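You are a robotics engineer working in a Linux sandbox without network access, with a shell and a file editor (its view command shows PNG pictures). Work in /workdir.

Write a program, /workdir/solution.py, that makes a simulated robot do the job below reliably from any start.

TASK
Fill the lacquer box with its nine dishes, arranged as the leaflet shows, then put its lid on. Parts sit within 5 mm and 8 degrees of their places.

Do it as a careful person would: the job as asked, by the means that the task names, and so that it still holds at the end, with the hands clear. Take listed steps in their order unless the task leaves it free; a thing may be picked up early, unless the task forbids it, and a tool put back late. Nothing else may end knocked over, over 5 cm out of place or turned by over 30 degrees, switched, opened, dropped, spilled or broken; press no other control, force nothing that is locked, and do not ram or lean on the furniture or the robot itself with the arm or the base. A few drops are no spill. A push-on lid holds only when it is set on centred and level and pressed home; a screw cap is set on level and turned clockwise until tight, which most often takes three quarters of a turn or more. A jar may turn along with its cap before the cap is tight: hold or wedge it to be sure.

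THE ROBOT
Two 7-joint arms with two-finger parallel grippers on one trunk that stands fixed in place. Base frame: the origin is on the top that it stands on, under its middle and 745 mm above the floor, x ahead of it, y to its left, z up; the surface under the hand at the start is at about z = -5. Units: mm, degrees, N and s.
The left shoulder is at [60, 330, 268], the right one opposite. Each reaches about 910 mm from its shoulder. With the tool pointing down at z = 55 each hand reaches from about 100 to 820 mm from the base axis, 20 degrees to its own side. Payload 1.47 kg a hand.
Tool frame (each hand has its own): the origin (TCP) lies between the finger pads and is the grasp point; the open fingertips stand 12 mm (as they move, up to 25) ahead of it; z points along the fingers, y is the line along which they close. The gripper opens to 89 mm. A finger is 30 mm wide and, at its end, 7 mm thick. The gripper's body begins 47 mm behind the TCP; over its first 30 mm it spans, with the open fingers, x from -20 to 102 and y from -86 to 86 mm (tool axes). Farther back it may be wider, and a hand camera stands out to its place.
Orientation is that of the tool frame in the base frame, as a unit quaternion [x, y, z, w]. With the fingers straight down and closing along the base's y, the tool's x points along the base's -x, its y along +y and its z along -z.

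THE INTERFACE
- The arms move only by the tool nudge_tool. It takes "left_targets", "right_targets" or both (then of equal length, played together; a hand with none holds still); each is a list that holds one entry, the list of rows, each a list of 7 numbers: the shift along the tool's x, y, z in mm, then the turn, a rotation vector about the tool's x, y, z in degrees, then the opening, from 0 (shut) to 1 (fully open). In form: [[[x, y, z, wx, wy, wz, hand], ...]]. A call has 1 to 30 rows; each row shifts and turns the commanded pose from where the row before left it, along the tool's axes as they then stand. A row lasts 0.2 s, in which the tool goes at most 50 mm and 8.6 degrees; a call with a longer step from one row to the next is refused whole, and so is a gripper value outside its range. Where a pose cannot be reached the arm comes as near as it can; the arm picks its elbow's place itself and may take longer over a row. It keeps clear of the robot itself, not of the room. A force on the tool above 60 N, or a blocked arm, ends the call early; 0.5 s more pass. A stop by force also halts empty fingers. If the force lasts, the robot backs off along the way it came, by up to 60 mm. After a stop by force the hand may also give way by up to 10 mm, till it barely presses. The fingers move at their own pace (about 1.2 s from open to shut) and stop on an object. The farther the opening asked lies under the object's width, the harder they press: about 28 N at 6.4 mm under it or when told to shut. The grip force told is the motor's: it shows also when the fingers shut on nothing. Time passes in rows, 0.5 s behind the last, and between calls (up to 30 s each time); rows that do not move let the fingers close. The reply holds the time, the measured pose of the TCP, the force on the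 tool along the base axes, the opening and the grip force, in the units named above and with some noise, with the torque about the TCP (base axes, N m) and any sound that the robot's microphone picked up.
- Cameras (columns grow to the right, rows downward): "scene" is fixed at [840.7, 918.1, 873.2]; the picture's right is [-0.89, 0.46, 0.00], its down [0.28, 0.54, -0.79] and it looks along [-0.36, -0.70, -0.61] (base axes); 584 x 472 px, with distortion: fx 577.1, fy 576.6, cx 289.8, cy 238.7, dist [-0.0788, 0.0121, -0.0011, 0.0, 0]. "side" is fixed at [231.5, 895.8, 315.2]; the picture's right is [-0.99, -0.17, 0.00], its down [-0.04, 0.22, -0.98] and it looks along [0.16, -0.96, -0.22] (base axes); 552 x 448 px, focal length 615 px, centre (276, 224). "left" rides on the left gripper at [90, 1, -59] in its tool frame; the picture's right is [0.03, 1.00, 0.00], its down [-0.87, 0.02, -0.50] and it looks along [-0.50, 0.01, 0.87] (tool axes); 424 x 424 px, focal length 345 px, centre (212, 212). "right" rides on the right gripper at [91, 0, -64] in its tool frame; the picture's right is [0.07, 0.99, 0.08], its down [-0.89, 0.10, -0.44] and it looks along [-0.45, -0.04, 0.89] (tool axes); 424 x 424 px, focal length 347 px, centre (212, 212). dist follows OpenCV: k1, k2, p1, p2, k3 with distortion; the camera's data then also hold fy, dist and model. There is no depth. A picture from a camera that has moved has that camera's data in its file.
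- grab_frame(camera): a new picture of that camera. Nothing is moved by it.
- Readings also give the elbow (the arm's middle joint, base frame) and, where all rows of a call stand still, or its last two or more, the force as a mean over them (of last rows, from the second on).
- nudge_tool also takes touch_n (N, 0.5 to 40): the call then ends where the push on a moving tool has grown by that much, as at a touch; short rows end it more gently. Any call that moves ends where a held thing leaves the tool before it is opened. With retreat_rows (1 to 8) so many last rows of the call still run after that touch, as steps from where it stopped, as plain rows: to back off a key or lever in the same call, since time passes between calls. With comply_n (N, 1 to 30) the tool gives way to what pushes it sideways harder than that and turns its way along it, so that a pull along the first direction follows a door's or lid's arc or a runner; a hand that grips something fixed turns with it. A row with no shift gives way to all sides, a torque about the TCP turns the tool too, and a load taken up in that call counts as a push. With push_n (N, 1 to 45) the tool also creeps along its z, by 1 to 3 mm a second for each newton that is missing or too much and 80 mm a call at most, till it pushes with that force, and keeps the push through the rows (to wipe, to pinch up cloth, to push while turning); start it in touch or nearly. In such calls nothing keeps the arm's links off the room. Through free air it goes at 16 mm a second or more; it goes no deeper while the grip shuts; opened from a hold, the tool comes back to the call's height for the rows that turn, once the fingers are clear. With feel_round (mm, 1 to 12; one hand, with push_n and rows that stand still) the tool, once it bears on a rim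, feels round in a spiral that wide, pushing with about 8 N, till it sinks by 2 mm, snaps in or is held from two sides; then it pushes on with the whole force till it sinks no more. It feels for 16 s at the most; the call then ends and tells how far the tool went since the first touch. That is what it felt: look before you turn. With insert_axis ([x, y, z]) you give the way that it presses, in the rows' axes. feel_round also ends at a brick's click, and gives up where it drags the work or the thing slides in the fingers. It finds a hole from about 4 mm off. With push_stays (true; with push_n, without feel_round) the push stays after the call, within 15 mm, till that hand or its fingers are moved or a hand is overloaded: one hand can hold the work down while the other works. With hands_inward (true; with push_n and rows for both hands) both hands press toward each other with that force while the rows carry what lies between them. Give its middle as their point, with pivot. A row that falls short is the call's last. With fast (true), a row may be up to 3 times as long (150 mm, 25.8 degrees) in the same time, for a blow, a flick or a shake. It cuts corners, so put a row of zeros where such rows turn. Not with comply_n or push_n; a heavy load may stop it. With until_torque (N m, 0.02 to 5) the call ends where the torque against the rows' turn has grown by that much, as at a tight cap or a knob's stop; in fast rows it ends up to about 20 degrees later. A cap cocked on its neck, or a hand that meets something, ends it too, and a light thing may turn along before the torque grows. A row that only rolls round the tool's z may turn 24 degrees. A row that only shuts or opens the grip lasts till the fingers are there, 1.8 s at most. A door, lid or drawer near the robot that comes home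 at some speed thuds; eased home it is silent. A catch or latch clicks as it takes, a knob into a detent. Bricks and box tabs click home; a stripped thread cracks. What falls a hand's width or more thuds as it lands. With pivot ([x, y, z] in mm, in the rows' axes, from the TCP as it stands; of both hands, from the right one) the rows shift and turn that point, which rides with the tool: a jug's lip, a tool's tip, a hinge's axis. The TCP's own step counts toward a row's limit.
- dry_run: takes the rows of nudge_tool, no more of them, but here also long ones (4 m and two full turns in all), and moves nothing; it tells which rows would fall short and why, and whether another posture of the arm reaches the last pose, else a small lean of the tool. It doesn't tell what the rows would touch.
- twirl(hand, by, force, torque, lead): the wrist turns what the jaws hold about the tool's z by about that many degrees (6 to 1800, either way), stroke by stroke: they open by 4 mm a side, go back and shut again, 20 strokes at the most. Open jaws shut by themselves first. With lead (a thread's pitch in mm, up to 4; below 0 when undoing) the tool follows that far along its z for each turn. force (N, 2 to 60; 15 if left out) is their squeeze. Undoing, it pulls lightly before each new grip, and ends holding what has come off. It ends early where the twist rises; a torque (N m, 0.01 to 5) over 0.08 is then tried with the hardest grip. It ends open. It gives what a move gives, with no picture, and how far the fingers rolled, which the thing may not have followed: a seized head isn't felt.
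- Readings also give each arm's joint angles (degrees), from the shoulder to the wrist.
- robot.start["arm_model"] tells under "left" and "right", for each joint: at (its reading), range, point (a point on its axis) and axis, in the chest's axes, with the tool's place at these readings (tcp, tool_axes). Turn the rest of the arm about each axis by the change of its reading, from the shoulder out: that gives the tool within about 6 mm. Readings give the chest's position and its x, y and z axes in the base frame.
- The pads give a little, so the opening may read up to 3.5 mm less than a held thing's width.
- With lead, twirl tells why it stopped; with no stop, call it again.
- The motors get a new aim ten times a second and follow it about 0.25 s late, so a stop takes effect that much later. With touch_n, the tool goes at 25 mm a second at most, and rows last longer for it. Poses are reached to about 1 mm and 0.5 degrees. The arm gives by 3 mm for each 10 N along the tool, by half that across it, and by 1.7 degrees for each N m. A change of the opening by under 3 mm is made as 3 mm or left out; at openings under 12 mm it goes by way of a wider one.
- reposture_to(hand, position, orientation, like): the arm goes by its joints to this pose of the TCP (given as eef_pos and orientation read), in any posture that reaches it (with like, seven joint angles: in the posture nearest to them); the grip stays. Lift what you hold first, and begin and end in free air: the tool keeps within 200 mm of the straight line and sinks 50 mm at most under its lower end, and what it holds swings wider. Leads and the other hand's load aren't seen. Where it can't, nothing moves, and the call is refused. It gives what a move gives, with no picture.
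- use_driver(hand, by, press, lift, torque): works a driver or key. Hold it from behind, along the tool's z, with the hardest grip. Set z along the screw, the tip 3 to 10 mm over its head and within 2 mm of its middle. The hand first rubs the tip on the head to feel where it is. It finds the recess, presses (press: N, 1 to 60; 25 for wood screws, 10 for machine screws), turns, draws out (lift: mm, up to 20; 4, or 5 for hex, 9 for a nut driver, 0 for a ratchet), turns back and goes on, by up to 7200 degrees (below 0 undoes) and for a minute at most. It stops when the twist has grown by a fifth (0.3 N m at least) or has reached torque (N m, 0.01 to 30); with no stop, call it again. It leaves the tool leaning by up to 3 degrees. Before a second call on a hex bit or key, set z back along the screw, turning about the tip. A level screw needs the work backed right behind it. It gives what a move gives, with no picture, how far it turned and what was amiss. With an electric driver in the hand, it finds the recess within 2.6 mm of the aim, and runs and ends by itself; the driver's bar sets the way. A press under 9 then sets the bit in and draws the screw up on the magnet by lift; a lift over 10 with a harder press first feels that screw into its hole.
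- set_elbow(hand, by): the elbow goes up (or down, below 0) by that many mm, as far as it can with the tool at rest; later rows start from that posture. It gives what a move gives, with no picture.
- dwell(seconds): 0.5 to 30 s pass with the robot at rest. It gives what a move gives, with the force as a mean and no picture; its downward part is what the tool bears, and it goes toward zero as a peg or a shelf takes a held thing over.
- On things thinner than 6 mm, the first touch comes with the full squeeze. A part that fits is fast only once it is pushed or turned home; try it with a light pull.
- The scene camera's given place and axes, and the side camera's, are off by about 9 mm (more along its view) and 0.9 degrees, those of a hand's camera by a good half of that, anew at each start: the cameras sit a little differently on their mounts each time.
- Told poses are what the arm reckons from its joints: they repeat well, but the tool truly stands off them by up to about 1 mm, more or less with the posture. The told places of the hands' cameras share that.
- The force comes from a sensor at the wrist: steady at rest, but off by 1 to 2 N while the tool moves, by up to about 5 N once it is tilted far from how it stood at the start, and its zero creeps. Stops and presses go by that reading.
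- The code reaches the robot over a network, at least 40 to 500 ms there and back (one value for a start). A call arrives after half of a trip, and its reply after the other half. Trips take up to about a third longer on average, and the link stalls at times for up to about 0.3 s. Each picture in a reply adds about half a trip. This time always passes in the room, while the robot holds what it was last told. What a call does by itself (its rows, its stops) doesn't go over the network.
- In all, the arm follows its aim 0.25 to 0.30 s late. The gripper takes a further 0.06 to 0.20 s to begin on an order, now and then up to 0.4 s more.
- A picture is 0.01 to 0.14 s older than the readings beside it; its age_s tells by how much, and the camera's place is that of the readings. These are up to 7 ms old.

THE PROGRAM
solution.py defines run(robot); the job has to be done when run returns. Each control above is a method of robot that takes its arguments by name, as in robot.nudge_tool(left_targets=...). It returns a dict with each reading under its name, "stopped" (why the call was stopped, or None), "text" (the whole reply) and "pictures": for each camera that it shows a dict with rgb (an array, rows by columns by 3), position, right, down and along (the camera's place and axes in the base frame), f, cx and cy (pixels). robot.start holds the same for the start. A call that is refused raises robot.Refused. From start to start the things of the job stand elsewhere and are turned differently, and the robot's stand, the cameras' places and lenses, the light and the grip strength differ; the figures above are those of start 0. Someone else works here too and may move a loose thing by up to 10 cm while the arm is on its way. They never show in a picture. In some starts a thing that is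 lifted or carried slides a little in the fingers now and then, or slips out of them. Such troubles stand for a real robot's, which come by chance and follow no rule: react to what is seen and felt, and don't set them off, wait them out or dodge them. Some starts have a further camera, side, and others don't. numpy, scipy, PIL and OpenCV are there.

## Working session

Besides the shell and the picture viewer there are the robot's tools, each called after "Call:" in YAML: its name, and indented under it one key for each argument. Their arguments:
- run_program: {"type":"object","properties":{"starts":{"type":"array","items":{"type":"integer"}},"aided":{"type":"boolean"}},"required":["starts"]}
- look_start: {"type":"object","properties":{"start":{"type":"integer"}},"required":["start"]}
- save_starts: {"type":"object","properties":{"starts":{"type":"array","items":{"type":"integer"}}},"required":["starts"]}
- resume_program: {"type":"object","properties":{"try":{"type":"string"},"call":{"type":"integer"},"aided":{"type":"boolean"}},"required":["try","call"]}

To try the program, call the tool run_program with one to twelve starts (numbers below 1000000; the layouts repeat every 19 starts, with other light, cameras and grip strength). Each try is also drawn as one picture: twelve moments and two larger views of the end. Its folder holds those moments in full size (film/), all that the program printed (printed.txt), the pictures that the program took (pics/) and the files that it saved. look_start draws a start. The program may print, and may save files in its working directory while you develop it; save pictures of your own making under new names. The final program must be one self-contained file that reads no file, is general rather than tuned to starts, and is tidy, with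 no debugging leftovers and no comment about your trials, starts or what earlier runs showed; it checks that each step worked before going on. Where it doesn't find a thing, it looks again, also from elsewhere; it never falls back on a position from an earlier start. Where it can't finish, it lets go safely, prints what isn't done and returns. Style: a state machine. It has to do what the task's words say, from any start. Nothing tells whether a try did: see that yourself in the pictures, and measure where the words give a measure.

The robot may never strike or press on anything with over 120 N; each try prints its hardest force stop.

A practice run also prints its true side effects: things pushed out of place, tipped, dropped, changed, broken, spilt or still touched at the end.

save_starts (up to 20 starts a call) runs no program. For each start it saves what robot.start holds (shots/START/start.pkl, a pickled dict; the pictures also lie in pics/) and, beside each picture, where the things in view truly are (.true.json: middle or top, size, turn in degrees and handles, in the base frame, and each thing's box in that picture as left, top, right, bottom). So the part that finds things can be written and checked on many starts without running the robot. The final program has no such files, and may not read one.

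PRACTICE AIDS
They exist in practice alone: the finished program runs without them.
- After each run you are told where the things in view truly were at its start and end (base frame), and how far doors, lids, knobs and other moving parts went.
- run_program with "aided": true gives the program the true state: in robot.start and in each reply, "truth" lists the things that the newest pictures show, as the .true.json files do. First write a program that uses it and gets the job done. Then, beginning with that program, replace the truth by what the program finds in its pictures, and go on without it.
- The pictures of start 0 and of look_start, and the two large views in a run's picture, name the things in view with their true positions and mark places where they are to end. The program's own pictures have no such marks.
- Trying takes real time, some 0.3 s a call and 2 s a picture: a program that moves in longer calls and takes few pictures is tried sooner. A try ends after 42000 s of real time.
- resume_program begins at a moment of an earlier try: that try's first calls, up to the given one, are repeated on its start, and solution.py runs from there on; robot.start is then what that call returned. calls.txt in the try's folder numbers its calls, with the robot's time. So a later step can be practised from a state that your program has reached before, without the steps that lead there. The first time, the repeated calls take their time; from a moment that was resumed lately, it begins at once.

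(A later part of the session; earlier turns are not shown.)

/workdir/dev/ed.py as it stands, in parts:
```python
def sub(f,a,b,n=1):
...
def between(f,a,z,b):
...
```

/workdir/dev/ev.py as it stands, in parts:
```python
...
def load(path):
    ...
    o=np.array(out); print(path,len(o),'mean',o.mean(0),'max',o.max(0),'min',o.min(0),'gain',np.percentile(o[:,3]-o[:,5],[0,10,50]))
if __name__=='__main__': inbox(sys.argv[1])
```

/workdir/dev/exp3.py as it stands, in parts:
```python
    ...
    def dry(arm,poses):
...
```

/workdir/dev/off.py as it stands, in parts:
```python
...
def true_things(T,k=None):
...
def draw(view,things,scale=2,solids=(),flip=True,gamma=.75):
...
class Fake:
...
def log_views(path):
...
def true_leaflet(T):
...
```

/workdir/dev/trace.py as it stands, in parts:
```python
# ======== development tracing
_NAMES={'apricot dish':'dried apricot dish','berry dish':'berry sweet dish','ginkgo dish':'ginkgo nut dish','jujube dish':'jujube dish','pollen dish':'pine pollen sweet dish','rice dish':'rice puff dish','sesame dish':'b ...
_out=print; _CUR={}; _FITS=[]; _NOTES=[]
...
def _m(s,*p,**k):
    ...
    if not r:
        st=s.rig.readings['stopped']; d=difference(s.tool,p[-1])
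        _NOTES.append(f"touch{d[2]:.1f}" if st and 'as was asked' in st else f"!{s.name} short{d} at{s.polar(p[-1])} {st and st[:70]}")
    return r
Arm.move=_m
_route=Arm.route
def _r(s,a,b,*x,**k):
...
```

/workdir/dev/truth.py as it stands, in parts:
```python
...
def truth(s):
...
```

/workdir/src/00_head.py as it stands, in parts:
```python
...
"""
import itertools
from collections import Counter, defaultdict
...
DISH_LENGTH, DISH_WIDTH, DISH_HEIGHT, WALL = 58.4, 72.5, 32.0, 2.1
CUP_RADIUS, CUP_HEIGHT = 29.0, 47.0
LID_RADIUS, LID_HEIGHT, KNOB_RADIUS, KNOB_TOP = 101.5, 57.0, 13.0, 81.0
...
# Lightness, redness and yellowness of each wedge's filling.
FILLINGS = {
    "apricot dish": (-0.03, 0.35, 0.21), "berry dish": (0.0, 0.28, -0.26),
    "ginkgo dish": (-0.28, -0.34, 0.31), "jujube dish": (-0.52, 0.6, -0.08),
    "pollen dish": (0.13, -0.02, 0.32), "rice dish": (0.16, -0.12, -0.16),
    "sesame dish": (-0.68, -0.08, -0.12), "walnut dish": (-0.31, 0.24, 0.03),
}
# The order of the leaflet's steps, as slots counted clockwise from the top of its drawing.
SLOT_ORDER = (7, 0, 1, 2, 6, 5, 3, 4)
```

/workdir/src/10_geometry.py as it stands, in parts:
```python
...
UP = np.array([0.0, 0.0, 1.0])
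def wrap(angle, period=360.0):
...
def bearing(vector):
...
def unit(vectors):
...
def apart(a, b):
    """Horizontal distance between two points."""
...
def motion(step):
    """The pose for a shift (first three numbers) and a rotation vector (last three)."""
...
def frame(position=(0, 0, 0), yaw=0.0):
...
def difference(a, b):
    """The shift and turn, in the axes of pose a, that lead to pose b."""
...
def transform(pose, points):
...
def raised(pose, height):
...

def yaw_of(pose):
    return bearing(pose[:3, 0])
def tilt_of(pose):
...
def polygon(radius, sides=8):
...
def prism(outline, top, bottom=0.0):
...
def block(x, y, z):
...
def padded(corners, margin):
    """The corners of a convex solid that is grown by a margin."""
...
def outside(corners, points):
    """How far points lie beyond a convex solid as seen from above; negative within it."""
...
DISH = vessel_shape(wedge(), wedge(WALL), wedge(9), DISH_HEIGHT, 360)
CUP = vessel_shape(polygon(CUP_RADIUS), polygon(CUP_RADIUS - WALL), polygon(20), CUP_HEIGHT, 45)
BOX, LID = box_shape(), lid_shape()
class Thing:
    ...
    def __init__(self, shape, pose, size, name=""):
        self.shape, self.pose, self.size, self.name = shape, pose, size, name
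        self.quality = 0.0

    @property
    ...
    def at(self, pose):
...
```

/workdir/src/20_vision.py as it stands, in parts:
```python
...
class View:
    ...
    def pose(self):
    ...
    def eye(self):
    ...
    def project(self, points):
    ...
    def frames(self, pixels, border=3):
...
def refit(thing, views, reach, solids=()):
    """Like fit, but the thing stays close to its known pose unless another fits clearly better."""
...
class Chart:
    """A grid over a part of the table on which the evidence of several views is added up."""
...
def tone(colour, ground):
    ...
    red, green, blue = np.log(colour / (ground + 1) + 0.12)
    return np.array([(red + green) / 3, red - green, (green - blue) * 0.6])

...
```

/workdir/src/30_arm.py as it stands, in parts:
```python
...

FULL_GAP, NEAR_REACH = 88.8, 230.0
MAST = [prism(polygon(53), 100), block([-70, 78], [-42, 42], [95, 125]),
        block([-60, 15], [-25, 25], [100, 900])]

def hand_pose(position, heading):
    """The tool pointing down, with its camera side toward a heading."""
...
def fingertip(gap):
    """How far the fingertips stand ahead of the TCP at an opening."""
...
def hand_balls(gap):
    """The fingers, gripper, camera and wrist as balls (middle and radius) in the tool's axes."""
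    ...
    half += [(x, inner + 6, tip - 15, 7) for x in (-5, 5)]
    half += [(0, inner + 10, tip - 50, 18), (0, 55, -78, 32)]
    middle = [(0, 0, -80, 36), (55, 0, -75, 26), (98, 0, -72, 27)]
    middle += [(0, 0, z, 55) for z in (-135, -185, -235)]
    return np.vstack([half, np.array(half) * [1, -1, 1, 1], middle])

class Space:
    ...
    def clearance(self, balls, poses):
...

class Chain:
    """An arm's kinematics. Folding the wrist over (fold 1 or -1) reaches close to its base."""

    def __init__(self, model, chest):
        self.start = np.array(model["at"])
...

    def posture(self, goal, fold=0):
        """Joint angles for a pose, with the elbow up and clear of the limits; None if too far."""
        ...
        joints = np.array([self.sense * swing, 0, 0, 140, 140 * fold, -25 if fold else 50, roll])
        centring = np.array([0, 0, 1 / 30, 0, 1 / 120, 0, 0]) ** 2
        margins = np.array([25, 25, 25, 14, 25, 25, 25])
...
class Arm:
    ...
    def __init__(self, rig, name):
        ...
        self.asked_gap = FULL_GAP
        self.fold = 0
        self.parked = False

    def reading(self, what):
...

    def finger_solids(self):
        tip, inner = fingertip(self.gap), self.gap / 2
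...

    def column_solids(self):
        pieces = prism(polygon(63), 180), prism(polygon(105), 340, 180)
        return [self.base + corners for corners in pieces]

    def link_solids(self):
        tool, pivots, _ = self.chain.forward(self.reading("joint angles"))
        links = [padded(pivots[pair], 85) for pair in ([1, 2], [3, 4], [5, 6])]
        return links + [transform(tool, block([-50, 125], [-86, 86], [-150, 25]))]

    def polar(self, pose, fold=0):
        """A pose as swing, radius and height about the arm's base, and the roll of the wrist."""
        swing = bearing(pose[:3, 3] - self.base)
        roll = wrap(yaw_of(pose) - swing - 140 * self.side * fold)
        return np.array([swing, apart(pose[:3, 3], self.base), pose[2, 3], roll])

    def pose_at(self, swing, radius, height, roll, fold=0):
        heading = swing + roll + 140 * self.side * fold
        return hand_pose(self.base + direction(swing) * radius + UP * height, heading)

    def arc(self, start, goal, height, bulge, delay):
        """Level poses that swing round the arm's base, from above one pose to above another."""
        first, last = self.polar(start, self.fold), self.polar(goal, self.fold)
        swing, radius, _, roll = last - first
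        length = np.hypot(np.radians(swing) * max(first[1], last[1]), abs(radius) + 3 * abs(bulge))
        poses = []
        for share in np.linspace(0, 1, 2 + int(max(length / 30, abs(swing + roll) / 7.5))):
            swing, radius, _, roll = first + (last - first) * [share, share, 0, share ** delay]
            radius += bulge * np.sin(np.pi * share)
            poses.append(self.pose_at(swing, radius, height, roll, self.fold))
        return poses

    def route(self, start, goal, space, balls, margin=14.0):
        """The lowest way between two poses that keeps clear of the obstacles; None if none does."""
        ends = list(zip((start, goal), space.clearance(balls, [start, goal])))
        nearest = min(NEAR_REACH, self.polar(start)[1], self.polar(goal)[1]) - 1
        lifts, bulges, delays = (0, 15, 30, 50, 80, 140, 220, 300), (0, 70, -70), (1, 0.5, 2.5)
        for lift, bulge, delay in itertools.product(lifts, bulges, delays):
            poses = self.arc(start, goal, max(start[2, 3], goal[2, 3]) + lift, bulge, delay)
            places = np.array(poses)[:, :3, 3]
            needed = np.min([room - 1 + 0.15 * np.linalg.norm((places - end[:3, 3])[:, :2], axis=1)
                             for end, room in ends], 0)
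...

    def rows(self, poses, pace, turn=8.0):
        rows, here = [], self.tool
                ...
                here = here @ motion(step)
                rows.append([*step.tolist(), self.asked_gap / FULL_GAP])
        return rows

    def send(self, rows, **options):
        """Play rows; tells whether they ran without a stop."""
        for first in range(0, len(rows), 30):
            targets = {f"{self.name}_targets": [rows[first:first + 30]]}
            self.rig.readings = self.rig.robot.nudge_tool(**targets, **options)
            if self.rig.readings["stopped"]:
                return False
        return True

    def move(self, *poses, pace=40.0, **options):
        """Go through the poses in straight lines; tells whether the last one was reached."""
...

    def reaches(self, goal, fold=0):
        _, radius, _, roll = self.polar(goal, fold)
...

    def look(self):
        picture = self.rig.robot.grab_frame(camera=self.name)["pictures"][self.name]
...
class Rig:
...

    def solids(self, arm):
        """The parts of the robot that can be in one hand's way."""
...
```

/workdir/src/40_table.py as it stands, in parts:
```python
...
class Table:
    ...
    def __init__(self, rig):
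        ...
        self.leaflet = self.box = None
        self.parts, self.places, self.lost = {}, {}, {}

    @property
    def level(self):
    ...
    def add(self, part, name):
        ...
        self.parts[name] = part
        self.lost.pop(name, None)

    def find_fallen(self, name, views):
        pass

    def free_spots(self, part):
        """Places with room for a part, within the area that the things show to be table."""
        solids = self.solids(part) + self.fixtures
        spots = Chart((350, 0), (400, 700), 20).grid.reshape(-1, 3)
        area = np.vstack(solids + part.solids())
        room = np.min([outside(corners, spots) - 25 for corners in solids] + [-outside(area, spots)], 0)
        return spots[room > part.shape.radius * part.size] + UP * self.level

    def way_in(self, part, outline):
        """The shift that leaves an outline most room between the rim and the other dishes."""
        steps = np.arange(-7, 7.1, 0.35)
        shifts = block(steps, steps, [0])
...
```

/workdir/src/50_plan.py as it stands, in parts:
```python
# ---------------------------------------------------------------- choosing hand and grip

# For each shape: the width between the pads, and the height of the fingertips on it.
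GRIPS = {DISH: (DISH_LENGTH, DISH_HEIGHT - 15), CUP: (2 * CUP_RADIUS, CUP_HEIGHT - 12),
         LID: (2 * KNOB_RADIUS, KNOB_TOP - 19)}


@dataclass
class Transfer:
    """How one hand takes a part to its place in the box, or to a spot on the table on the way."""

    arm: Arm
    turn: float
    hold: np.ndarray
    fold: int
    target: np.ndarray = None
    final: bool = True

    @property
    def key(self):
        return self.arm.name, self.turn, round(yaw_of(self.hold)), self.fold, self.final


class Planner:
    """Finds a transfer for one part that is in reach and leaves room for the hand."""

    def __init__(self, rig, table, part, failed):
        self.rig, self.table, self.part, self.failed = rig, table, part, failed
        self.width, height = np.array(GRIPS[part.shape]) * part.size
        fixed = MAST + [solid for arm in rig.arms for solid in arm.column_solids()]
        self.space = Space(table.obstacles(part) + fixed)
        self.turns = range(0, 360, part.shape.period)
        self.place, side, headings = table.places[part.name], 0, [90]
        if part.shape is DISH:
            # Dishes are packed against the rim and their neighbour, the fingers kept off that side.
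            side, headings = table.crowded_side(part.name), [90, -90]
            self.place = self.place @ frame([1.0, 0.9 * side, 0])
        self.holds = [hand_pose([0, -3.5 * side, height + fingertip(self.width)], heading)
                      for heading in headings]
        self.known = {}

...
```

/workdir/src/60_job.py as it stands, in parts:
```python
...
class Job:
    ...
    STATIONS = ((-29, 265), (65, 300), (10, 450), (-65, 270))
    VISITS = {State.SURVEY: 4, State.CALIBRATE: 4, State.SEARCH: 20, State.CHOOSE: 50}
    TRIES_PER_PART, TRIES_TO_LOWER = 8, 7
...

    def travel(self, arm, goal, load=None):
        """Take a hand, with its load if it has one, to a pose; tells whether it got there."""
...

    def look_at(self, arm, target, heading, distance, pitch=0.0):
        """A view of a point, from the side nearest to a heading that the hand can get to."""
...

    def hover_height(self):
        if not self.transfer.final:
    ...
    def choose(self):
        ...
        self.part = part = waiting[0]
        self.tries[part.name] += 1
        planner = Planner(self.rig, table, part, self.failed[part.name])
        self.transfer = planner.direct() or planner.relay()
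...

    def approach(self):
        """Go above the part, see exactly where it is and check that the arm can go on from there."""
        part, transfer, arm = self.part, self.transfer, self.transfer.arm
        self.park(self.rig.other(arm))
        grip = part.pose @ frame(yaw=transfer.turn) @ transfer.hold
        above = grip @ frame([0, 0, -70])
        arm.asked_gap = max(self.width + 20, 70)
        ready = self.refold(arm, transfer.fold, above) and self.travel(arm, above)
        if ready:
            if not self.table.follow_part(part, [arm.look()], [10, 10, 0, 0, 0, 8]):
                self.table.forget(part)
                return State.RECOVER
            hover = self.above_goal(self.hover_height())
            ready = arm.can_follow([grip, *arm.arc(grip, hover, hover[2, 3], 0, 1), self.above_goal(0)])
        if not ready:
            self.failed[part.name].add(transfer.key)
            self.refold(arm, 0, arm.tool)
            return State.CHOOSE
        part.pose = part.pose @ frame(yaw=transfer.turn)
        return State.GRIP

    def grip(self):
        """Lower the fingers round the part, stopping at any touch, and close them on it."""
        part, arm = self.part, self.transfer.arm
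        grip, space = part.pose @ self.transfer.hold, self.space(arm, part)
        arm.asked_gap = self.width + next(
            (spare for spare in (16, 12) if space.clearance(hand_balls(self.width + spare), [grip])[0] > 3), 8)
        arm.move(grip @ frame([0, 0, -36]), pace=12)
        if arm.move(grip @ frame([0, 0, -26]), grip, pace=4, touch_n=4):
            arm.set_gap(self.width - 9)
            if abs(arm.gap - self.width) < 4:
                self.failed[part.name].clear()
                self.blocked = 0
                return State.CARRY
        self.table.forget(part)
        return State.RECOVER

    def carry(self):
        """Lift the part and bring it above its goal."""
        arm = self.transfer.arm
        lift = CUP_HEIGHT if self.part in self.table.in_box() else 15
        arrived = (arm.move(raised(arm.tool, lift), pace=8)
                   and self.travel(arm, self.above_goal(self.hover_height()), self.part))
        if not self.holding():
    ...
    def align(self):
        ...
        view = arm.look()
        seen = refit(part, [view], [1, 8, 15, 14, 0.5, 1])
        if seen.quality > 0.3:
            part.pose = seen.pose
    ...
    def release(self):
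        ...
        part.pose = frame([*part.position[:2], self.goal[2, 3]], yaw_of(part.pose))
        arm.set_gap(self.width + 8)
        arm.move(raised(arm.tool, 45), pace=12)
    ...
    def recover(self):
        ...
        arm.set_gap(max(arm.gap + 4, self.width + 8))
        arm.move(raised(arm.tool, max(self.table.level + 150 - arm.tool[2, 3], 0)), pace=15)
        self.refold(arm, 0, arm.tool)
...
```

```bash
cd /workdir/dev; cp -r ../src /tmp/src_v1; cat > e1.py <<'E'
from ed import *
between('head','FILLINGS = {','# The order','''FILLINGS = {
    "apricot dish": (-0.02, 0.35, 0.3), "berry dish": (0.01, 0.26, -0.23),
    "ginkgo dish": (-0.26, -0.37, 0.32), "jujube dish": (-0.49, 0.58, -0.04),
    "pollen dish": (0.13, -0.06, 0.33), "rice dish": (0.17, -0.13, -0.16),
    "sesame dish": (-0.77, -0.11, -0.12), "walnut dish": (-0.31, 0.18, 0.09),
}
''')
sub('vis','(green - blue) * 0.6])','0.4 * np.tanh(2 * (green - blue))])')
sub('geo','''        self.quality = 0.0
''','''        self.quality, self.tone = 0.0, None
''')
between('arm','FULL_GAP, NEAR_REACH','MAST =','FULL_GAP = 88.8\n')
sub('arm','''    middle += [(0, 0, z, 55) for z in (-135, -185, -235)]''','''    middle += [(0, 0, z, 55) for z in (-135, -185, -235, -290)]''')
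between('arm','class Chain:','    def __init__(self, model','''class Chain:
    """An arm's kinematics."""

''')
between('arm','    def posture(self, goal, fold=0):','        centring =','''    def posture(self, goal):
        """Joint angles for a pose, with the elbow up and clear of the limits; None if too far."""
        swing = bearing(transform(goal, WRIST) - self.pivots[0])
        roll = wrap(self.sense * (swing - yaw_of(goal)))
        joints = np.array([self.sense * swing, 0, 0, 140, 0, 50, roll])
''')
sub('arm','FULL_GAP = 88.8\n','FULL_GAP, WRIST = 88.8, (0, 0, -300)\n')
sub('arm','''        self.fold = 0
        self.parked = False
''','''        self.home = self.tool
''')
sub('arm','''    def finger_solids(self):''','''    @property
    def parked(self):
        return np.abs(difference(self.tool, self.home)).max() < 5

    def finger_solids(self):''')
between('arm','    def column_solids(self):','    def rows(self','''    def column_solids(self):
        pieces = prism(polygon(54), 180), prism(polygon(116), 370, 180)
        return [self.base + corners for corners in pieces]

    def link_solids(self, joints=None):
        """The upper arm, forearm, wrist and hand, as they stand now or at these joint angles."""
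        joints = self.reading("joint angles") if joints is None else joints
        tool, pivots, _ = self.chain.forward(joints)
        links = [padded(pivots[pair], 100) for pair in ([1, 2], [3, 4], [5, 6])]
        return links + [transform(tool, block([-50, 125], [-86, 86], [-150, 25]))]

    def polar(self, pose):
        """A pose as swing, radius and height about the arm's base, and the tool's roll and lean."""
        swing = bearing(pose[:3, 3] - self.base)
        local = frame(yaw=-swing) @ pose @ hand_pose((0, 0, 0), 0)
        lean = unit(np.cross(UP, local[:3, 2])) * tilt_of(local)
        roll = yaw_of(motion([0, 0, 0, *-lean]) @ local)
        return np.array([swing, apart(pose[:3, 3], self.base), pose[2, 3], roll, *lean[:2]])

    def pose_at(self, swing, radius, height, roll, sideways=0.0, outward=0.0):
        place = frame(self.base, swing) @ motion([radius, 0, height, sideways, outward, 0])
        return place @ hand_pose((0, 0, 0), roll)

    def within_span(self, poses):
        """Whether the wrist keeps clear of the shoulder and within the arm's length."""
        wrists = np.array([transform(pose, WRIST) for pose in poses]) - self.chain.pivots[1]
        return np.hypot(*wrists.T[:2]).min() > 205 and np.linalg.norm(wrists, axis=1).max() < 735

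    def reaches(self, goal):
        return self.within_span([goal]) and self.chain.posture(goal) is not None

    def arc(self, start, goal, floor, bulge=0.0, delay=1.0):
        """Poses that swing round the arm's base from one pose to another, not below a floor."""
        first, last = self.polar(start), self.polar(goal)
        first[2], last[2] = max(first[2], floor), max(last[2], floor)
        change = last - first
        length = np.linalg.norm([np.radians(change[0]) * max(first[1], last[1]),
                                 abs(change[1]) + 3 * abs(bulge), change[2]])
        turn = np.linalg.norm([change[0] + change[3], *change[4:]])
        poses = []
        for share in np.linspace(0, 1, 2 + int(max(length / 30, turn / 7.5))):
            values = first + change * np.repeat([share, share ** delay], 3)
            values[1] += bulge * np.sin(np.pi * share)
            poses.append(self.pose_at(*values))
        return poses

    def routes(self, start, goal, space, balls, margin=14.0):
        """The ways between two poses that keep clear of the obstacles, the lowest first."""
        ends = [(end[:2, 3], room - 1) for end, room in zip((start, goal), space.clearance(balls, [start, goal]))]
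        low, high = sorted((start[2, 3], goal[2, 3]))
        floors = [low] + [high + lift for lift in (-150, -50, 0, 15, 30, 50, 80, 140, 220, 300)
                          if low < high + lift < 480]
        for way in itertools.product(floors, (0, 70, -70, 160), (1, 0.5, 2.5)):
            poses = self.arc(start, goal, *way)
            places = np.array(poses)[:, :2, 3]
            needed = [room + 0.15 * np.linalg.norm(places - end, axis=1) for end, room in ends]
            needed = np.min(needed, 0, initial=margin)
            if self.within_span(poses[1:]) and (space.clearance(balls, poses) > needed).all():
                yield poses + [goal]

''')
between('arm','    def send(self','    def move(self','''    def send(self, rows, **options):
        """Play rows; tells whether they ran without a stop and without falling short."""
        for first in range(0, len(rows), 30):
            targets = {f"{self.name}_targets": [rows[first:first + 30]]}
            reply = self.rig.readings = self.rig.robot.nudge_tool(**targets, **options)
            if reply["stopped"] or "out of reach" in reply["text"]:
                return False
        return True

''')
between('arm','    def reaches(self, goal, fold=0):','    def look(self):','''    def straighten(self, space, balls):
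        """Bring the elbow back to its preferred posture if it has drifted and there is room."""
        tool, joints = self.tool, self.reading("joint angles")
        wanted = self.chain.posture(tool)
        if wanted is None or np.abs(wanted - joints).max() < 15:
            return
        sweep = [self.chain.forward(between)[0] for between in np.linspace(joints, wanted, 7)]
        if np.abs(difference(tool, sweep[3])).max() < space.clearance(balls, sweep).min() - 10:
            with contextlib.suppress(self.rig.robot.Refused):
                self.rig.readings = self.rig.robot.reposture_to(
                    hand=self.name, position=tool[:3, 3].tolist(), like=wanted.tolist(),
                    orientation=self.reading("orientation").tolist())

    def follow(self, route, space, balls):
        """Go along a route stage by stage, keeping the elbow up; tells whether its end was reached."""
        for stage in np.array_split(np.array(route), 1 + len(route) // 16):
            if not self.move(*stage):
                return False
            self.straighten(space, balls)
        return True

''')
sub('head','import itertools','import contextlib\nimport itertools')
between('arm','    def solids(self, arm):',None,'''    def fixed_solids(self):
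        return MAST + [solid for arm in self.arms for solid in arm.column_solids()]

    def solids(self, arm, parked=False):
        """The parts of the robot in one hand's way, with the other arm as it stands or parked."""
        other = self.other(arm)
        joints = other.chain.posture(other.home) if parked else None
        return self.fixed_solids() + other.link_solids(joints)
''')
open('/workdir/src/50_plan.py','w').write('''# ---------------------------------------------------------------- choosing hand and grip

@dataclass(frozen=True)
class Grip:
    """Where the fingertips meet a part, how wide it is there, and how the tool may be headed."""

    point: tuple
    width: float
    headings: tuple


GRIPS = {DISH: Grip((0, 0, DISH_HEIGHT - 15), DISH_LENGTH, (90, -90)),
         CUP: Grip((0, 0, CUP_HEIGHT - 12), 2 * CUP_RADIUS, (90,)),
         LID: Grip((0, 0, KNOB_TOP - 19), 2 * KNOB_RADIUS, (90,))}
CORNER_GRIP = Grip((DISH_LENGTH / 2 - 2, 0, DISH_HEIGHT - 16), DISH_WIDTH, (0, 180))


@dataclass
class Transfer:
    """How one hand takes a part to its place in the box, or to a spot on the table on the way."""

    arm: Arm
    turn: float
    hold: np.ndarray
    width: float
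    final: bool
    key: tuple
    target: np.ndarray = None


class Planner:
    """Finds a transfer for one part that is in reach and leaves room for the hand."""

    def __init__(self, rig, table, part, failed):
        self.rig, self.table, self.part, self.failed = rig, table, part, failed
        self.spaces = {arm: Space(table.obstacles(part) + rig.solids(arm, parked=True))
                       for arm in rig.arms}
        self.turns = range(0, 360, part.shape.period)
        self.known = {}

    def strain(self, transfer, pose):
        """How awkward it is to hold the part at a pose; infinite if out of reach or without room."""
        arm, tool = transfer.arm, pose @ transfer.hold
        key = arm.name, *tool.round(2).ravel()
        if key not in self.known:
            balls, poses = hand_balls(transfer.width + 8), [tool, backed(tool, 70)]
            room = self.spaces[arm].clearance(balls[balls[:, 3] > 20], poses).min()
            usable = (room > 8 and self.spaces[arm].clearance(balls, poses).min() > -1
                      and all(arm.reaches(pose) for pose in poses))
            radius, roll = apart(transform(tool, WRIST), arm.base), arm.polar(tool)[3]
            cost = ((radius - 420) / 230) ** 4 + (roll / 165) ** 6 + (max(45 - room, 0) / 25) ** 2
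            self.known[key] = cost if usable else np.inf
        return self.known[key]

    def pick_ups(self, grip, leans, final):
        """The ways to take hold of the part with a grip, each with its cost."""
        size, options = self.part.size, []
        for arm, turn, heading, lean in itertools.product(self.rig.arms, self.turns, grip.headings, leans):
            tips = hand_pose(np.multiply(grip.point, size), heading) @ motion([0, 0, 0, 0, lean, 0])
            width, key = grip.width * size, (arm.name, turn, heading, lean, final)
            transfer = Transfer(arm, turn, backed(tips, fingertip(width)), width, final, key)
            cost = self.strain(transfer, self.part.pose @ frame(yaw=turn))
            if cost < np.inf and key not in self.failed:
                options.append((cost + (lean / 30) ** 2 + 0.25 * arm.parked, transfer))
        return options

    def direct(self):
        """The easiest transfer straight to the part's place."""
        place, grip = self.table.places[self.part.name], GRIPS[self.part.shape]
        if self.part.shape is DISH:
            # Dishes are packed against the rim and their neighbour, the fingers kept off that side.
            side = self.table.crowded_side(self.part.name)
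            place = place @ frame([1.0, 0.9 * side, 0])
            grip = replace(grip, point=(0, -3.5 * side, grip.point[2]))
        best, least = None, np.inf
        for (cost, transfer), turn in itertools.product(self.pick_ups(grip, [0], True), self.turns):
            target = place @ frame(yaw=turn)
            cost += self.strain(transfer, self.table.box.pose @ target)
            if cost < least:
                best, least = replace(transfer, target=target), cost
        return best

    def relay(self):
        """A transfer, leaning if need be, to a free spot from which the part is easy to place."""
        place = (self.table.box.pose @ self.table.places[self.part.name])[:3, 3]
        finisher = min(self.rig.arms, key=lambda arm: abs(apart(arm.base, place) - 440))
        spots = [spot for spot in self.table.free_spots(self.part)
                 if apart(spot, finisher.base) < 600 and apart(spot, self.part.position) > 80]
        spots.sort(key=lambda spot: apart(spot, self.part.position) + 0.3 * apart(spot, place))
        leans = range(-45, 46, 15)
        options = self.pick_ups(GRIPS[self.part.shape], leans, False)
        if self.part.shape is DISH:
            options += [(cost + 2, way) for cost, way in self.pick_ups(CORNER_GRIP, leans, False)]
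        for _, transfer in sorted(options, key=lambda option: option[0]):
            arm, start = transfer.arm, self.part.pose @ frame(yaw=transfer.turn)
            swing, _, _, roll, _, _ = arm.polar(start @ transfer.hold)
            for spot, twist in itertools.product(spots[:300:3], (-0.2 * roll, 0, 40, -40)):
                target = frame(spot, yaw_of(start) + bearing(spot - arm.base) - swing + twist)
                if self.strain(transfer, target) < 2:
                    return replace(transfer, target=target)
        return None
''')
sub('geo','''def yaw_of(pose):''','''def backed(pose, distance):
    return pose @ frame(-UP * distance)


def yaw_of(pose):''')
between('table','    def free_spots(self','    def way_in','''    def free_spots(self, part):
        """Places with room for a part and a hand, within the area that the things show to be table."""
        solids = self.solids(part) + self.fixtures
        spots = Chart((350, 0), (400, 700), 15).grid.reshape(-1, 3)
        rooms = [outside(corners, spots) - 25 for corners in solids]
        rooms += [outside(corners, spots) - 150 for corners in self.fixtures]
        rooms += [outside(self.leaflet.solids()[0], spots) - 60]
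        rooms += [-outside(np.vstack([*solids, *self.visited]), spots)]
        return spots[np.min(rooms, 0) > part.shape.radius * part.size] + UP * self.level

''')
sub('table','''        self.parts, self.places, self.lost = {}, {}, {}
''','''        self.parts, self.places, self.lost = {}, {}, {}
        self.visited = []
''')
sub('table','''        self.lost.pop(name, None)
''','''        self.lost.pop(name, None)
        self.visited += part.solids()
''')
E
python e1.py; python - <<'E'
import pickle,numpy as np
L=pickle.load(open('/workdir/runs/013_start43/log.pkl','rb')); m=L[0][2]['arm_model']['left']
np.set_printoptions(precision=2,suppress=True)
for k in m: print(k,np.array(m[k]).tolist())
E
```

```text
at [73.37, -21.49, -42.46, 119.12, -14.7, 77.49, -143.82]
range [[-175.0, 175.0], [-116.0, 118.0], [-175.0, 175.0], [-3.0, 181.0], [-175.0, 175.0], [-95.0, 178.0], [-175.0, 175.0]]
point [[60.0, 330.0, 0.0], [60.0, 330.0, 0.0], [29.3, 432.9, 272.7], [73.6, 408.5, 286.9], [368.1, 217.2, 285.8], [368.1, 217.2, 285.8], [429.4, 172.4, 188.8]]
axis [[0.0, 0.0, -1.0], [0.9582, 0.2862, 0.0], [0.1048, -0.3511, -0.9305], [0.5271, 0.813, -0.2474], [-0.7877, 0.5767, 0.2167], [0.5908, 0.8068, 0.0005], [-0.0002, -0.0004, 1.0]]
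slides [False, False, False, False, False, False, False]
tcp [429.4, 172.4, 39.0]
tool_axes [[-1.0, 0.0006, -0.0002], [0.0006, 1.0, 0.0004], [0.0002, 0.0004, -1.0]]
```

```bash
cd /workdir/dev; cat > e1.py <<'E'
from ed import *
sub('arm','(0, 0, -300)','(0, 0, -247)')
sub('arm','''        wrists = np.array([transform(pose, WRIST) for pose in poses]) - self.chain.pivots[1]
        return np.hypot(*wrists.T[:2]).min() > 205 and np.linalg.norm(wrists, axis=1).max() < 735
''','''        x, y, z = np.transpose([transform(pose, WRIST) - self.chain.pivots[1] for pose in poses])
        return np.hypot(x, y).min() > 210 and np.hypot(np.hypot(x, y) - 76, z).max() < 635
''')
E
python e1.py; cat > t.py <<'E'
from off import *
import re,collections
O=pickle.load(open('/workdir/runs/014_start10/dry.pkl','rb'))
rig=Rig(Fake(pickle.load(open('/workdir/shots/10/start.pkl','rb'))))
for a in rig.arms: a.home=a.pose_at(70*a.side,260,330,-90*a.side)
S={a.name:Space(rig.solids(a,True)) for a in rig.arms}
def code(o):
    t=o[5]
    if 'every row' in t: return '#'
    rows=[int(x) for x in re.search(r'row ([\d, ]+) \(',t)[1].split(',')]
    if o[4] not in rows: return '+'
    return 'p' if 'another posture' in t else '-'
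R=collections.OrderedDict()
for o in O:
    if o[0][0]=='probe': continue
    a=rig.arms[o[1]=='right']; b=hand_balls(66); g=o[6]
    room=S[a.name].clearance(b[b[:,3]>20],[g])[0]
    ok=room>8 and a.reaches(g); c=code(o)
    if ok and c not in '#+': print(o[0][:5],o[1:4],round(room),a.polar(g).round(),a.chain.posture(g).round(),re.search(r'\(row \d+: (.*?); short by ([\d.]+)',o[5]).groups())
    R.setdefault(o[0],{}).setdefault((o[1],o[2]),{})[o[3]]=('#' if c in '#+' else 'X') if ok else ('o' if c in '#+' else '.')
for c,d in R.items(): print(f'{str(c[:5]):34}',' '.join(f"{k[0][0]}:"+''.join(v[l] for l in(-30,-15,0,15,30)) for k,v in d.items()))
E
python t.py
```

```text
(1, 'swee', 200, -220, 40) ('left', 90, -15) 9 [ -76.  567.   34. -154.    7.  -14.] [  78.   28.   -2.  118.  -17.   21. -138.] ('the arm would meet the other arm', '7.0')
(1, 'swee', 200, -220, 40) ('left', -90, 15) 9 [-76. 567.  34.  26.   7. -14.] [ 78.  28.  -2. 118. -17.  21.  41.] ('the arm would meet the other arm', '7.0')
(15, 'swee', 166, -177, 104) ('left', 90, 0) 12 [-78. 518.  34. -88.   0.   0.] [ 78.  26.  -0. 117.  -0.  37. -88.] ('the arm would meet the other arm', '7.0')
(15, 'swee', 166, -177, 104) ('left', -90, 0) 12 [-78. 518.  34.  92.   0.   0.] [ 78.  26.  -0. 117.  -0.  37.  92.] ('the arm would meet the other arm', '7.0')
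(0, 'swee', 144, 171, -34)         l:...#o l:o#o.. r:...#o r:o#...
(0, 'waln', 197, -267, -73)        l:#o... l:....o r:#o... r:....o
(1, 'swee', 200, -220, 40)         l:#X.o# l:#o.X# r:#...# r:#...#
(1, 'nut', 120, -37, 152)          l:.oooo l:oooo. r:..ooo r:oooo.
(2, 'apri', 120, 66, 33)           l:..ooo l:ooooo r:.oooo r:oooo.
(2, 'swee', -13, 483, -111)        l:..o#o l:##...
(2, 'swee', 114, 210, -129)        l:#o... l:....o r:#o... r:....o
(2, 'waln', 187, 392, -71)         l:#o... l:....o r:..... r:.....
(3, 'puff', 114, 64, -33)          l:ooooo l:.oooo r:#oooo r:.oooo
(3, 'swee', 148, -73, -16)         l:oooo. l:.oooo r:ooooo r:.oooo
(3, 'swee', 81, 198, 121)          l:..... l:....o r:o.... r:....o
(4, 'juju', 231, -283, -107)       l:##o.. l:..o#o r:##... r:...#o
(5, 'nut', 205, -423, -66)         l:..... l:..... r:##o.. r:..ooo
(7, 'juju', 144, 166, 18)          l:...#o l:##o.. r:...#o r:##...
(7, 'puff', 42, 143, 59)           l:..ooo l:..... r:...oo r:o....
(7, 'nut', 77, -210, 156)          l:....o l:#.... r:....o r:#o...
(7, 'swee', 164, -183, -33)        l:##... l:...#o r:##... r:...#o
(7, 'nut', 153, 56, 168)           l:ooo#o l:o#ooo r:ooo## r:##ooo
(8, 'juju', 25, 212, 80)           l:..... l:..... r:..... r:.....
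(8, 'nut', 141, 68, -105)          l:##ooo l:ooo## r:##ooo r:ooo##
(8, 'apri', 114, -74, 29)          l:.oooo l:#oooo r:.oooo r:.oooo
(9, 'puff', 217, -335, 32)         l:..... l:..... r:...oo r:#o...
(11, 'nut', 199, -404, -34)        l:o.... l:....o r:o.... r:....o
(11, 'swee', 146, 194, 66)         l:...#o l:##... r:...#o r:##...
(15, 'nut', 133, 87, 19)           l:..ooo l:oooo. r:..ooo r:ooo..
(15, 'swee', 166, -177, 104)       l:..X#o l:##X.. r:...#o r:##...
(15, 'nut', 78, 158, 87)           l:oooo# l:#oooo r:oo.o# r:#o.oo
(16, 'puff', 234, -358, 95)        l:...o. l:.o... r:...#o r:##...
(16, 'nut', 222, 252, 145)         l:oooo# l:#oooo r:#.o#. r:.#..#
(17, 'juju', 128, -38, 131)        l:ooooo l:#oooo r:ooooo r:#ooo.
(18, 'puff', 197, -450, 8)         l:..... l:..... r:..o#o r:##...
```

```bash
cd /workdir/dev; cat > wire.py <<'E'
from replay import *
def wire(v,solids,scale=2):
    im=draw(v,[],scale,flip=False,gamma=.6)
    for s in solids:
        p=v.project(s)*scale
        if (np.abs(p)>5000).any(): continue
        cv2.polylines(im,[cv2.convexHull(p.astype(np.int32))],True,(0,255,0),1)
    return im
E
cat > t.py <<'E'
from wire import *
out=[]
for run in('013_start40','013_start38','013_start44','013_start41'):
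    V=log_views(run)
    S=[v for v in V if v.frames(v.project(np.array([[40,0,110.],[0,0,0]])),50).all()]
    S.sort(key=lambda v:np.linalg.norm(v.eye-[0,0,100]))
    for v in S[:2]: print(run,v.i,v.eye); out.append(wire(v,MAST,2))
out=[cv2.resize(o,(600,600),interpolation=cv2.INTER_AREA) for o in out]
cv2.imwrite('/workdir/view/a.png',np.vstack([np.hstack(out[:3]),np.hstack(out[3:6])]))
E
python t.py
```

```text
Traceback (most recent call last):
  File "/workdir/dev/t.py", line 1, in <module>
    from wire import *
  File "/workdir/dev/wire.py", line 1, in <module>
    from replay import *
  File "/workdir/dev/replay.py", line 6, in <module>
    exec(compile(open('/workdir/dev/trace.py').read(),'trace','exec'),off.__dict__)
    ~~~~^^^^^^^^^^^^^^^^^^^^^^^^^^^^^^^^^^^^^^^^^^^^^^^^^^^^^^^^^^^^^^^^^^^^^^^^^^^
  File "trace", line 41, in <module>
    if 'left_eef_pos' in r: rig.readings=r
    ^^^^^^^^
AttributeError: type object 'Arm' has no attribute 'route'. Did you mean: 'routes'?
```

View /workdir/view/a.png

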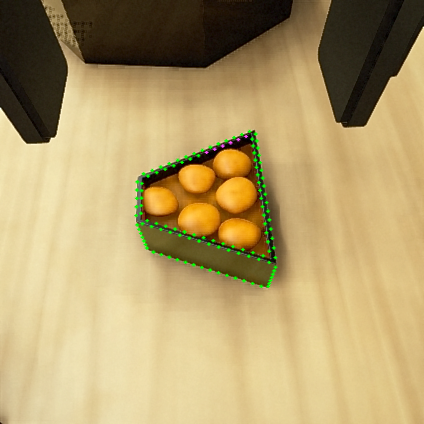

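```bash
cd /workdir/dev; python - <<'E'
s=open('trace.py').read(); s=s[:s.index('_route=Arm.route')]
s=s.replace("{st and st[:70]}","{st[:70] if st else s.rig.readings['text'].split('(row')[-1][:45] if 'out of reach' in s.rig.readings['text'] else ''}")
s+='''_travel=Job.travel
def _r(s,arm,b,*x,**k):
    r=_travel(s,arm,b,*x,**k)
    if not r: _NOTES.append(f'!notravel {arm.name} {arm.polar(arm.tool).round()}>{arm.polar(b).round()}')
    return r
Job.travel=_r
'''
open('trace.py','w').write(s)
E
python t.py
```

```text
013_start40 51 [504.4 236.9 221. ]
013_start40 26 [ 359.7 -263.1  488.1]
013_start38 273 [ 360.4 -262.8  488.3]
013_start38 162 [355.6 261.7 493.5]
013_start44 83 [485.5  39.1 225.6]
013_start44 37 [485.2  39.4 227.6]
013_start41 27 [ 360.2 -259.1  488.3]
013_start41 13 [360.2 269.1 492.3]
```

View /workdir/view/a.png

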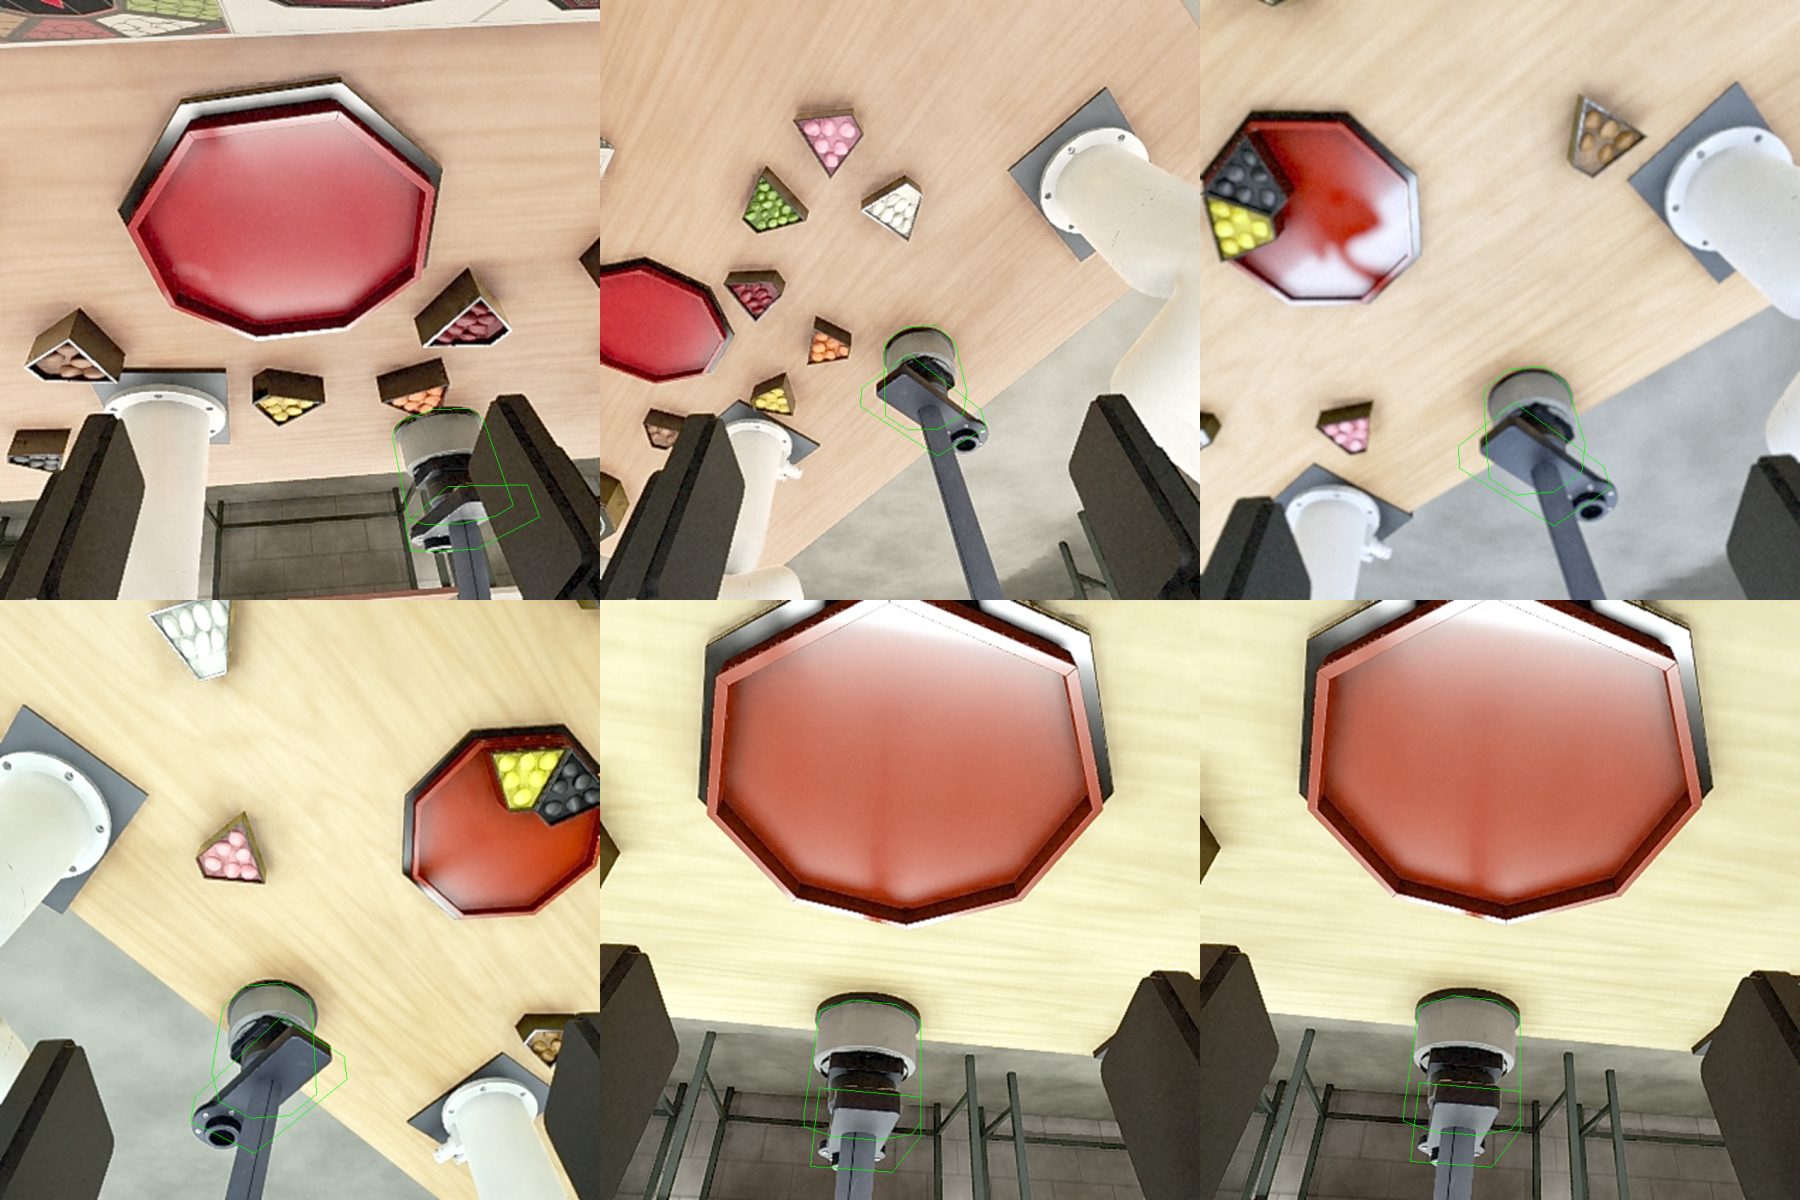

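```bash
cd /workdir/dev; cat > e1.py <<'E'
from ed import *
between('arm','MAST = [','def hand_pose','''MAST = [prism(polygon(52), 95), block([-60, 15], [-22, 22], [100, 900]),
        transform(frame(yaw=-18), block([-90, 68], [-30, 30], [95, 125]))]


''')
between('arm','    half += [(0, inner + 10','    return np.vstack([half','''    half += [(0, inner + 10, tip - 50, 18), (0, inner + 20, -65, 22), (0, 18, -100, 38)]
    middle = [(0, 0, -70, 24), (55, 0, -75, 26), (98, 0, -72, 27)]
    middle += [(0, 0, -155, 50), (0, 0, -200, 52), (0, 0, -245, 57), (0, 0, -290, 57)]
''')
between('job','    def travel(self','    def look_at(self','''    def balls(self, arm, load=None):
        """A hand and its load as balls in the tool's axes."""
        if not load:
            return hand_balls(max(arm.gap, arm.asked_gap))
        points = load.at(np.linalg.inv(self.transfer.hold)).points(load.shape.edges[::3, 0])
        return np.vstack([hand_balls(self.transfer.width), np.pad(points, ((0, 0), (0, 1)))])

    def travel(self, arm, goal, load=None):
        """Take a hand, with its load if it has one, to a pose; tells whether it got there."""
        space, balls = self.space(arm, load), self.balls(arm, load)
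        for retry in range(3):
            routes = itertools.islice(arm.routes(arm.tool, goal, space, balls), 0, 30, 2)
            route = next((route for route in routes if not retry or arm.can_follow(route[:16])), None)
            if route is None or (load and not self.holding()):
                break
            if arm.follow(route, space, balls):
                return True
        return False

    def roomy(self, arm, goal):
        return self.space(arm).clearance(hand_balls(FULL_GAP), [goal])[0] > 20 and arm.reaches(goal)

    def park(self, arm):
        for swing, roll in itertools.product((60, 40, 80, 20, 0), (-90, 90, -135, 135)):
            goal = arm.pose_at(swing * arm.side, 260, 330, roll * arm.side)
            if not arm.parked and self.roomy(arm, goal) and self.travel(arm, goal):
                arm.home = goal

''')
sub('arm','''            if not self.move(*stage):
                return False
            self.straighten(space, balls)
''','''            arrived = self.move(*stage)
            self.straighten(space, balls)
            if not arrived:
                return False
''')
between('job','    @property\n    def width(self):','    @property\n    def goal','')
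between('job','    def approach(self):','    def carry(self):','''    def approach(self):
        """Go above the part, see exactly where it is and check that the arm can go on from there."""
        part, transfer, arm = self.part, self.transfer, self.transfer.arm
        self.park(self.rig.other(arm))
        grip = part.pose @ frame(yaw=transfer.turn) @ transfer.hold
        hover = self.above_goal(self.hover_height())
        route = next(arm.routes(self.lifted(grip), hover, self.space(arm, part), self.balls(arm, part)), None)
        arm.asked_gap = np.clip(transfer.width + 20, 70, FULL_GAP)
        if route and self.travel(arm, backed(grip, 70)):
            if not self.table.follow_part(part, [arm.look()], [10, 10, 0, 0, 0, 8]):
                self.table.forget(part)
                return State.SEARCH
            if arm.can_follow([grip, *route, self.above_goal(0)]):
                part.pose = part.pose @ frame(yaw=transfer.turn)
                return State.GRIP
        self.failed[part.name].add(transfer.key)
        return State.CHOOSE

    def grip(self):
        """Lower the fingers round the part, stopping at any touch, and close them on it."""
        part, arm, width = self.part, self.transfer.arm, self.transfer.width
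        self.tries[part.name] += 1
        grip, space = part.pose @ self.transfer.hold, self.space(arm, part)
        gaps = [gap for gap in (width + 12, width + 16) if space.clearance(hand_balls(gap), [grip])[0] > 3]
        arm.asked_gap = min(max(gaps, default=width + 8), FULL_GAP)
        arm.move(backed(grip, 40), pace=12)
        if arm.move(backed(grip, 30), grip, pace=4, touch_n=4):
            arm.set_gap(width - 9)
            if abs(arm.gap - width) < 4:
                self.failed.clear()
                self.blocked = 0
                return State.CARRY
        self.table.forget(part)
        return State.RECOVER

''')
sub('job','''        lift = CUP_HEIGHT if self.part in self.table.in_box() else 15
        arrived = (arm.move(raised(arm.tool, lift), pace=8)
''','''        arrived = (arm.move(self.lifted(arm.tool), pace=8)
''')
sub('job','''    def hover_height(self):''','''    def lifted(self, grip):
        return raised(grip, CUP_HEIGHT if self.part in self.table.in_box() else 15)

    def hover_height(self):''')
sub('job','''        self.tries[part.name] += 1
        planner =''','''        planner =''')
sub('job','''        self.refold(arm, 0, arm.tool)
''','',0)
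sub('job','self.width + 8','self.transfer.width + 8',0)
sub('job','''        arm.move(raised(arm.tool, max(self.table.level + 150 - arm.tool[2, 3], 0)), pace=15)''','''        arm.move(backed(arm.tool, 70), pace=15)''')
sub('job','''        seen = refit(part, [view], [1, 8, 15, 14, 0.5, 1])
''','''        pinched = np.abs(self.transfer.hold[:3, 1]) > 0.7
        seen = refit(part, [view], np.r_[np.where(pinched, 1, [8, 8, 15]), np.where(pinched, 14, 0.7)])
''')
sub('arm','self.asked_gap / FULL_GAP])','float(self.asked_gap / FULL_GAP)])')
sub('job','State.CHOOSE: 50','State.CHOOSE: 80')
E
python e1.py; cat > plantest.py <<'E'
"""plans every layout offline from the true places"""
from off import *
exec(open('trace.py').read().split('\n')[1])
RING=('sesame dish','apricot dish','ginkgo dish','rice dish','jujube dish','walnut dish','berry dish','pollen dish')
def setup(s):
    j=Job(Fake(pickle.load(open(f'/workdir/shots/{s}/start.pkl','rb')))); T=truth(s); TT=true_things(T); t=j.table
    t.leaflet=true_leaflet(T); t.box=TT['lacquer box base']; t.box.name=''
    for n in SHAPES:
        if _NAMES[n] in TT: t.add(TT[_NAMES[n]],n)
        else: print('no truth',n)
    t.arrange(RING); j.rig.readings=dict(j.rig.readings); t.missing=lambda:[]
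    return j
def put(j,a,pose):
    R=j.rig.readings; R[f'{a.name}_eef_pos']=pose[:3,3]; R[f'{a.name}_orientation']=Rotation.from_matrix(pose[:3,:3]).as_quat(); R[f'{a.name}_joint angles']=a.chain.posture(pose)
def go(j,a,g):
    r=next(a.routes(a.tool,g,j.space(a),j.balls(a)),None)
    if r: put(j,a,g)
    return bool(r)
def simulate(j):
    t=j.table; j.travel=lambda a,g:go(j,a,g); out=[]
    for a in j.rig.arms: a.home=np.eye(4); put(j,a,a.pose_at(-29*a.side,265,430,0))
    for a in j.rig.arms: j.park(a)
    for _ in range(70):
        t0=time.time()
        if j.choose() is not State.APPROACH: break
        tr,p=j.transfer,j.part; a=tr.arm; a.look=lambda:None; a.can_follow=lambda x:True; t.follow_part=lambda *x:True
        j.rig.readings[f'{a.name}_finger_gap']=70
        if j.approach() is not State.GRIP: out.append(f'x{p.name[:3]}'); continue
        j.tries[p.name]+=1; j.failed.clear()
        if not tr.final: out.append(f"{p.name[:3]}:{a.name[0]}{tr.key[3]}{'C' if tr.width>66 else ''}")
        p.pose=j.goal; put(j,a,j.above_goal(60))
        if time.time()-t0>3: out.append(f'({time.time()-t0:.0f}s)')
    return all(t.seated(n) for n in t.parts),' '.join(out)
if __name__=='__main__':
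    for s in map(int,sys.argv[1:]) if sys.argv[1:] else range(19): print(s,*simulate(setup(s)))
E
time python plantest.py
```

```text
0 True ber:r15 wal:r-30
1 True pol:l0C
Found no way to put the pollen dish in its place.
2 False 
Found no way to put the berry dish in its place.
3 False xber xber
4 True juj:r-15
5 True pin:r-15
6 True apr:r-15
7 True gin:r-30 ric:r15 juj:r-15C
Found no way to put the jujube dish in its place.
8 False 
9 True ric:r-30
10 True 
11 True pol:r-15 gin:r-15C
12 True pol:r-15
13 True 
14 True ses:l-30
15 True pin:l-15
16 True ric:r-15 pin:l-15
17 True juj:r-30
18 True ric:r-15
real	0m25.093s
user	0m24.840s
sys	0m0.278s
```

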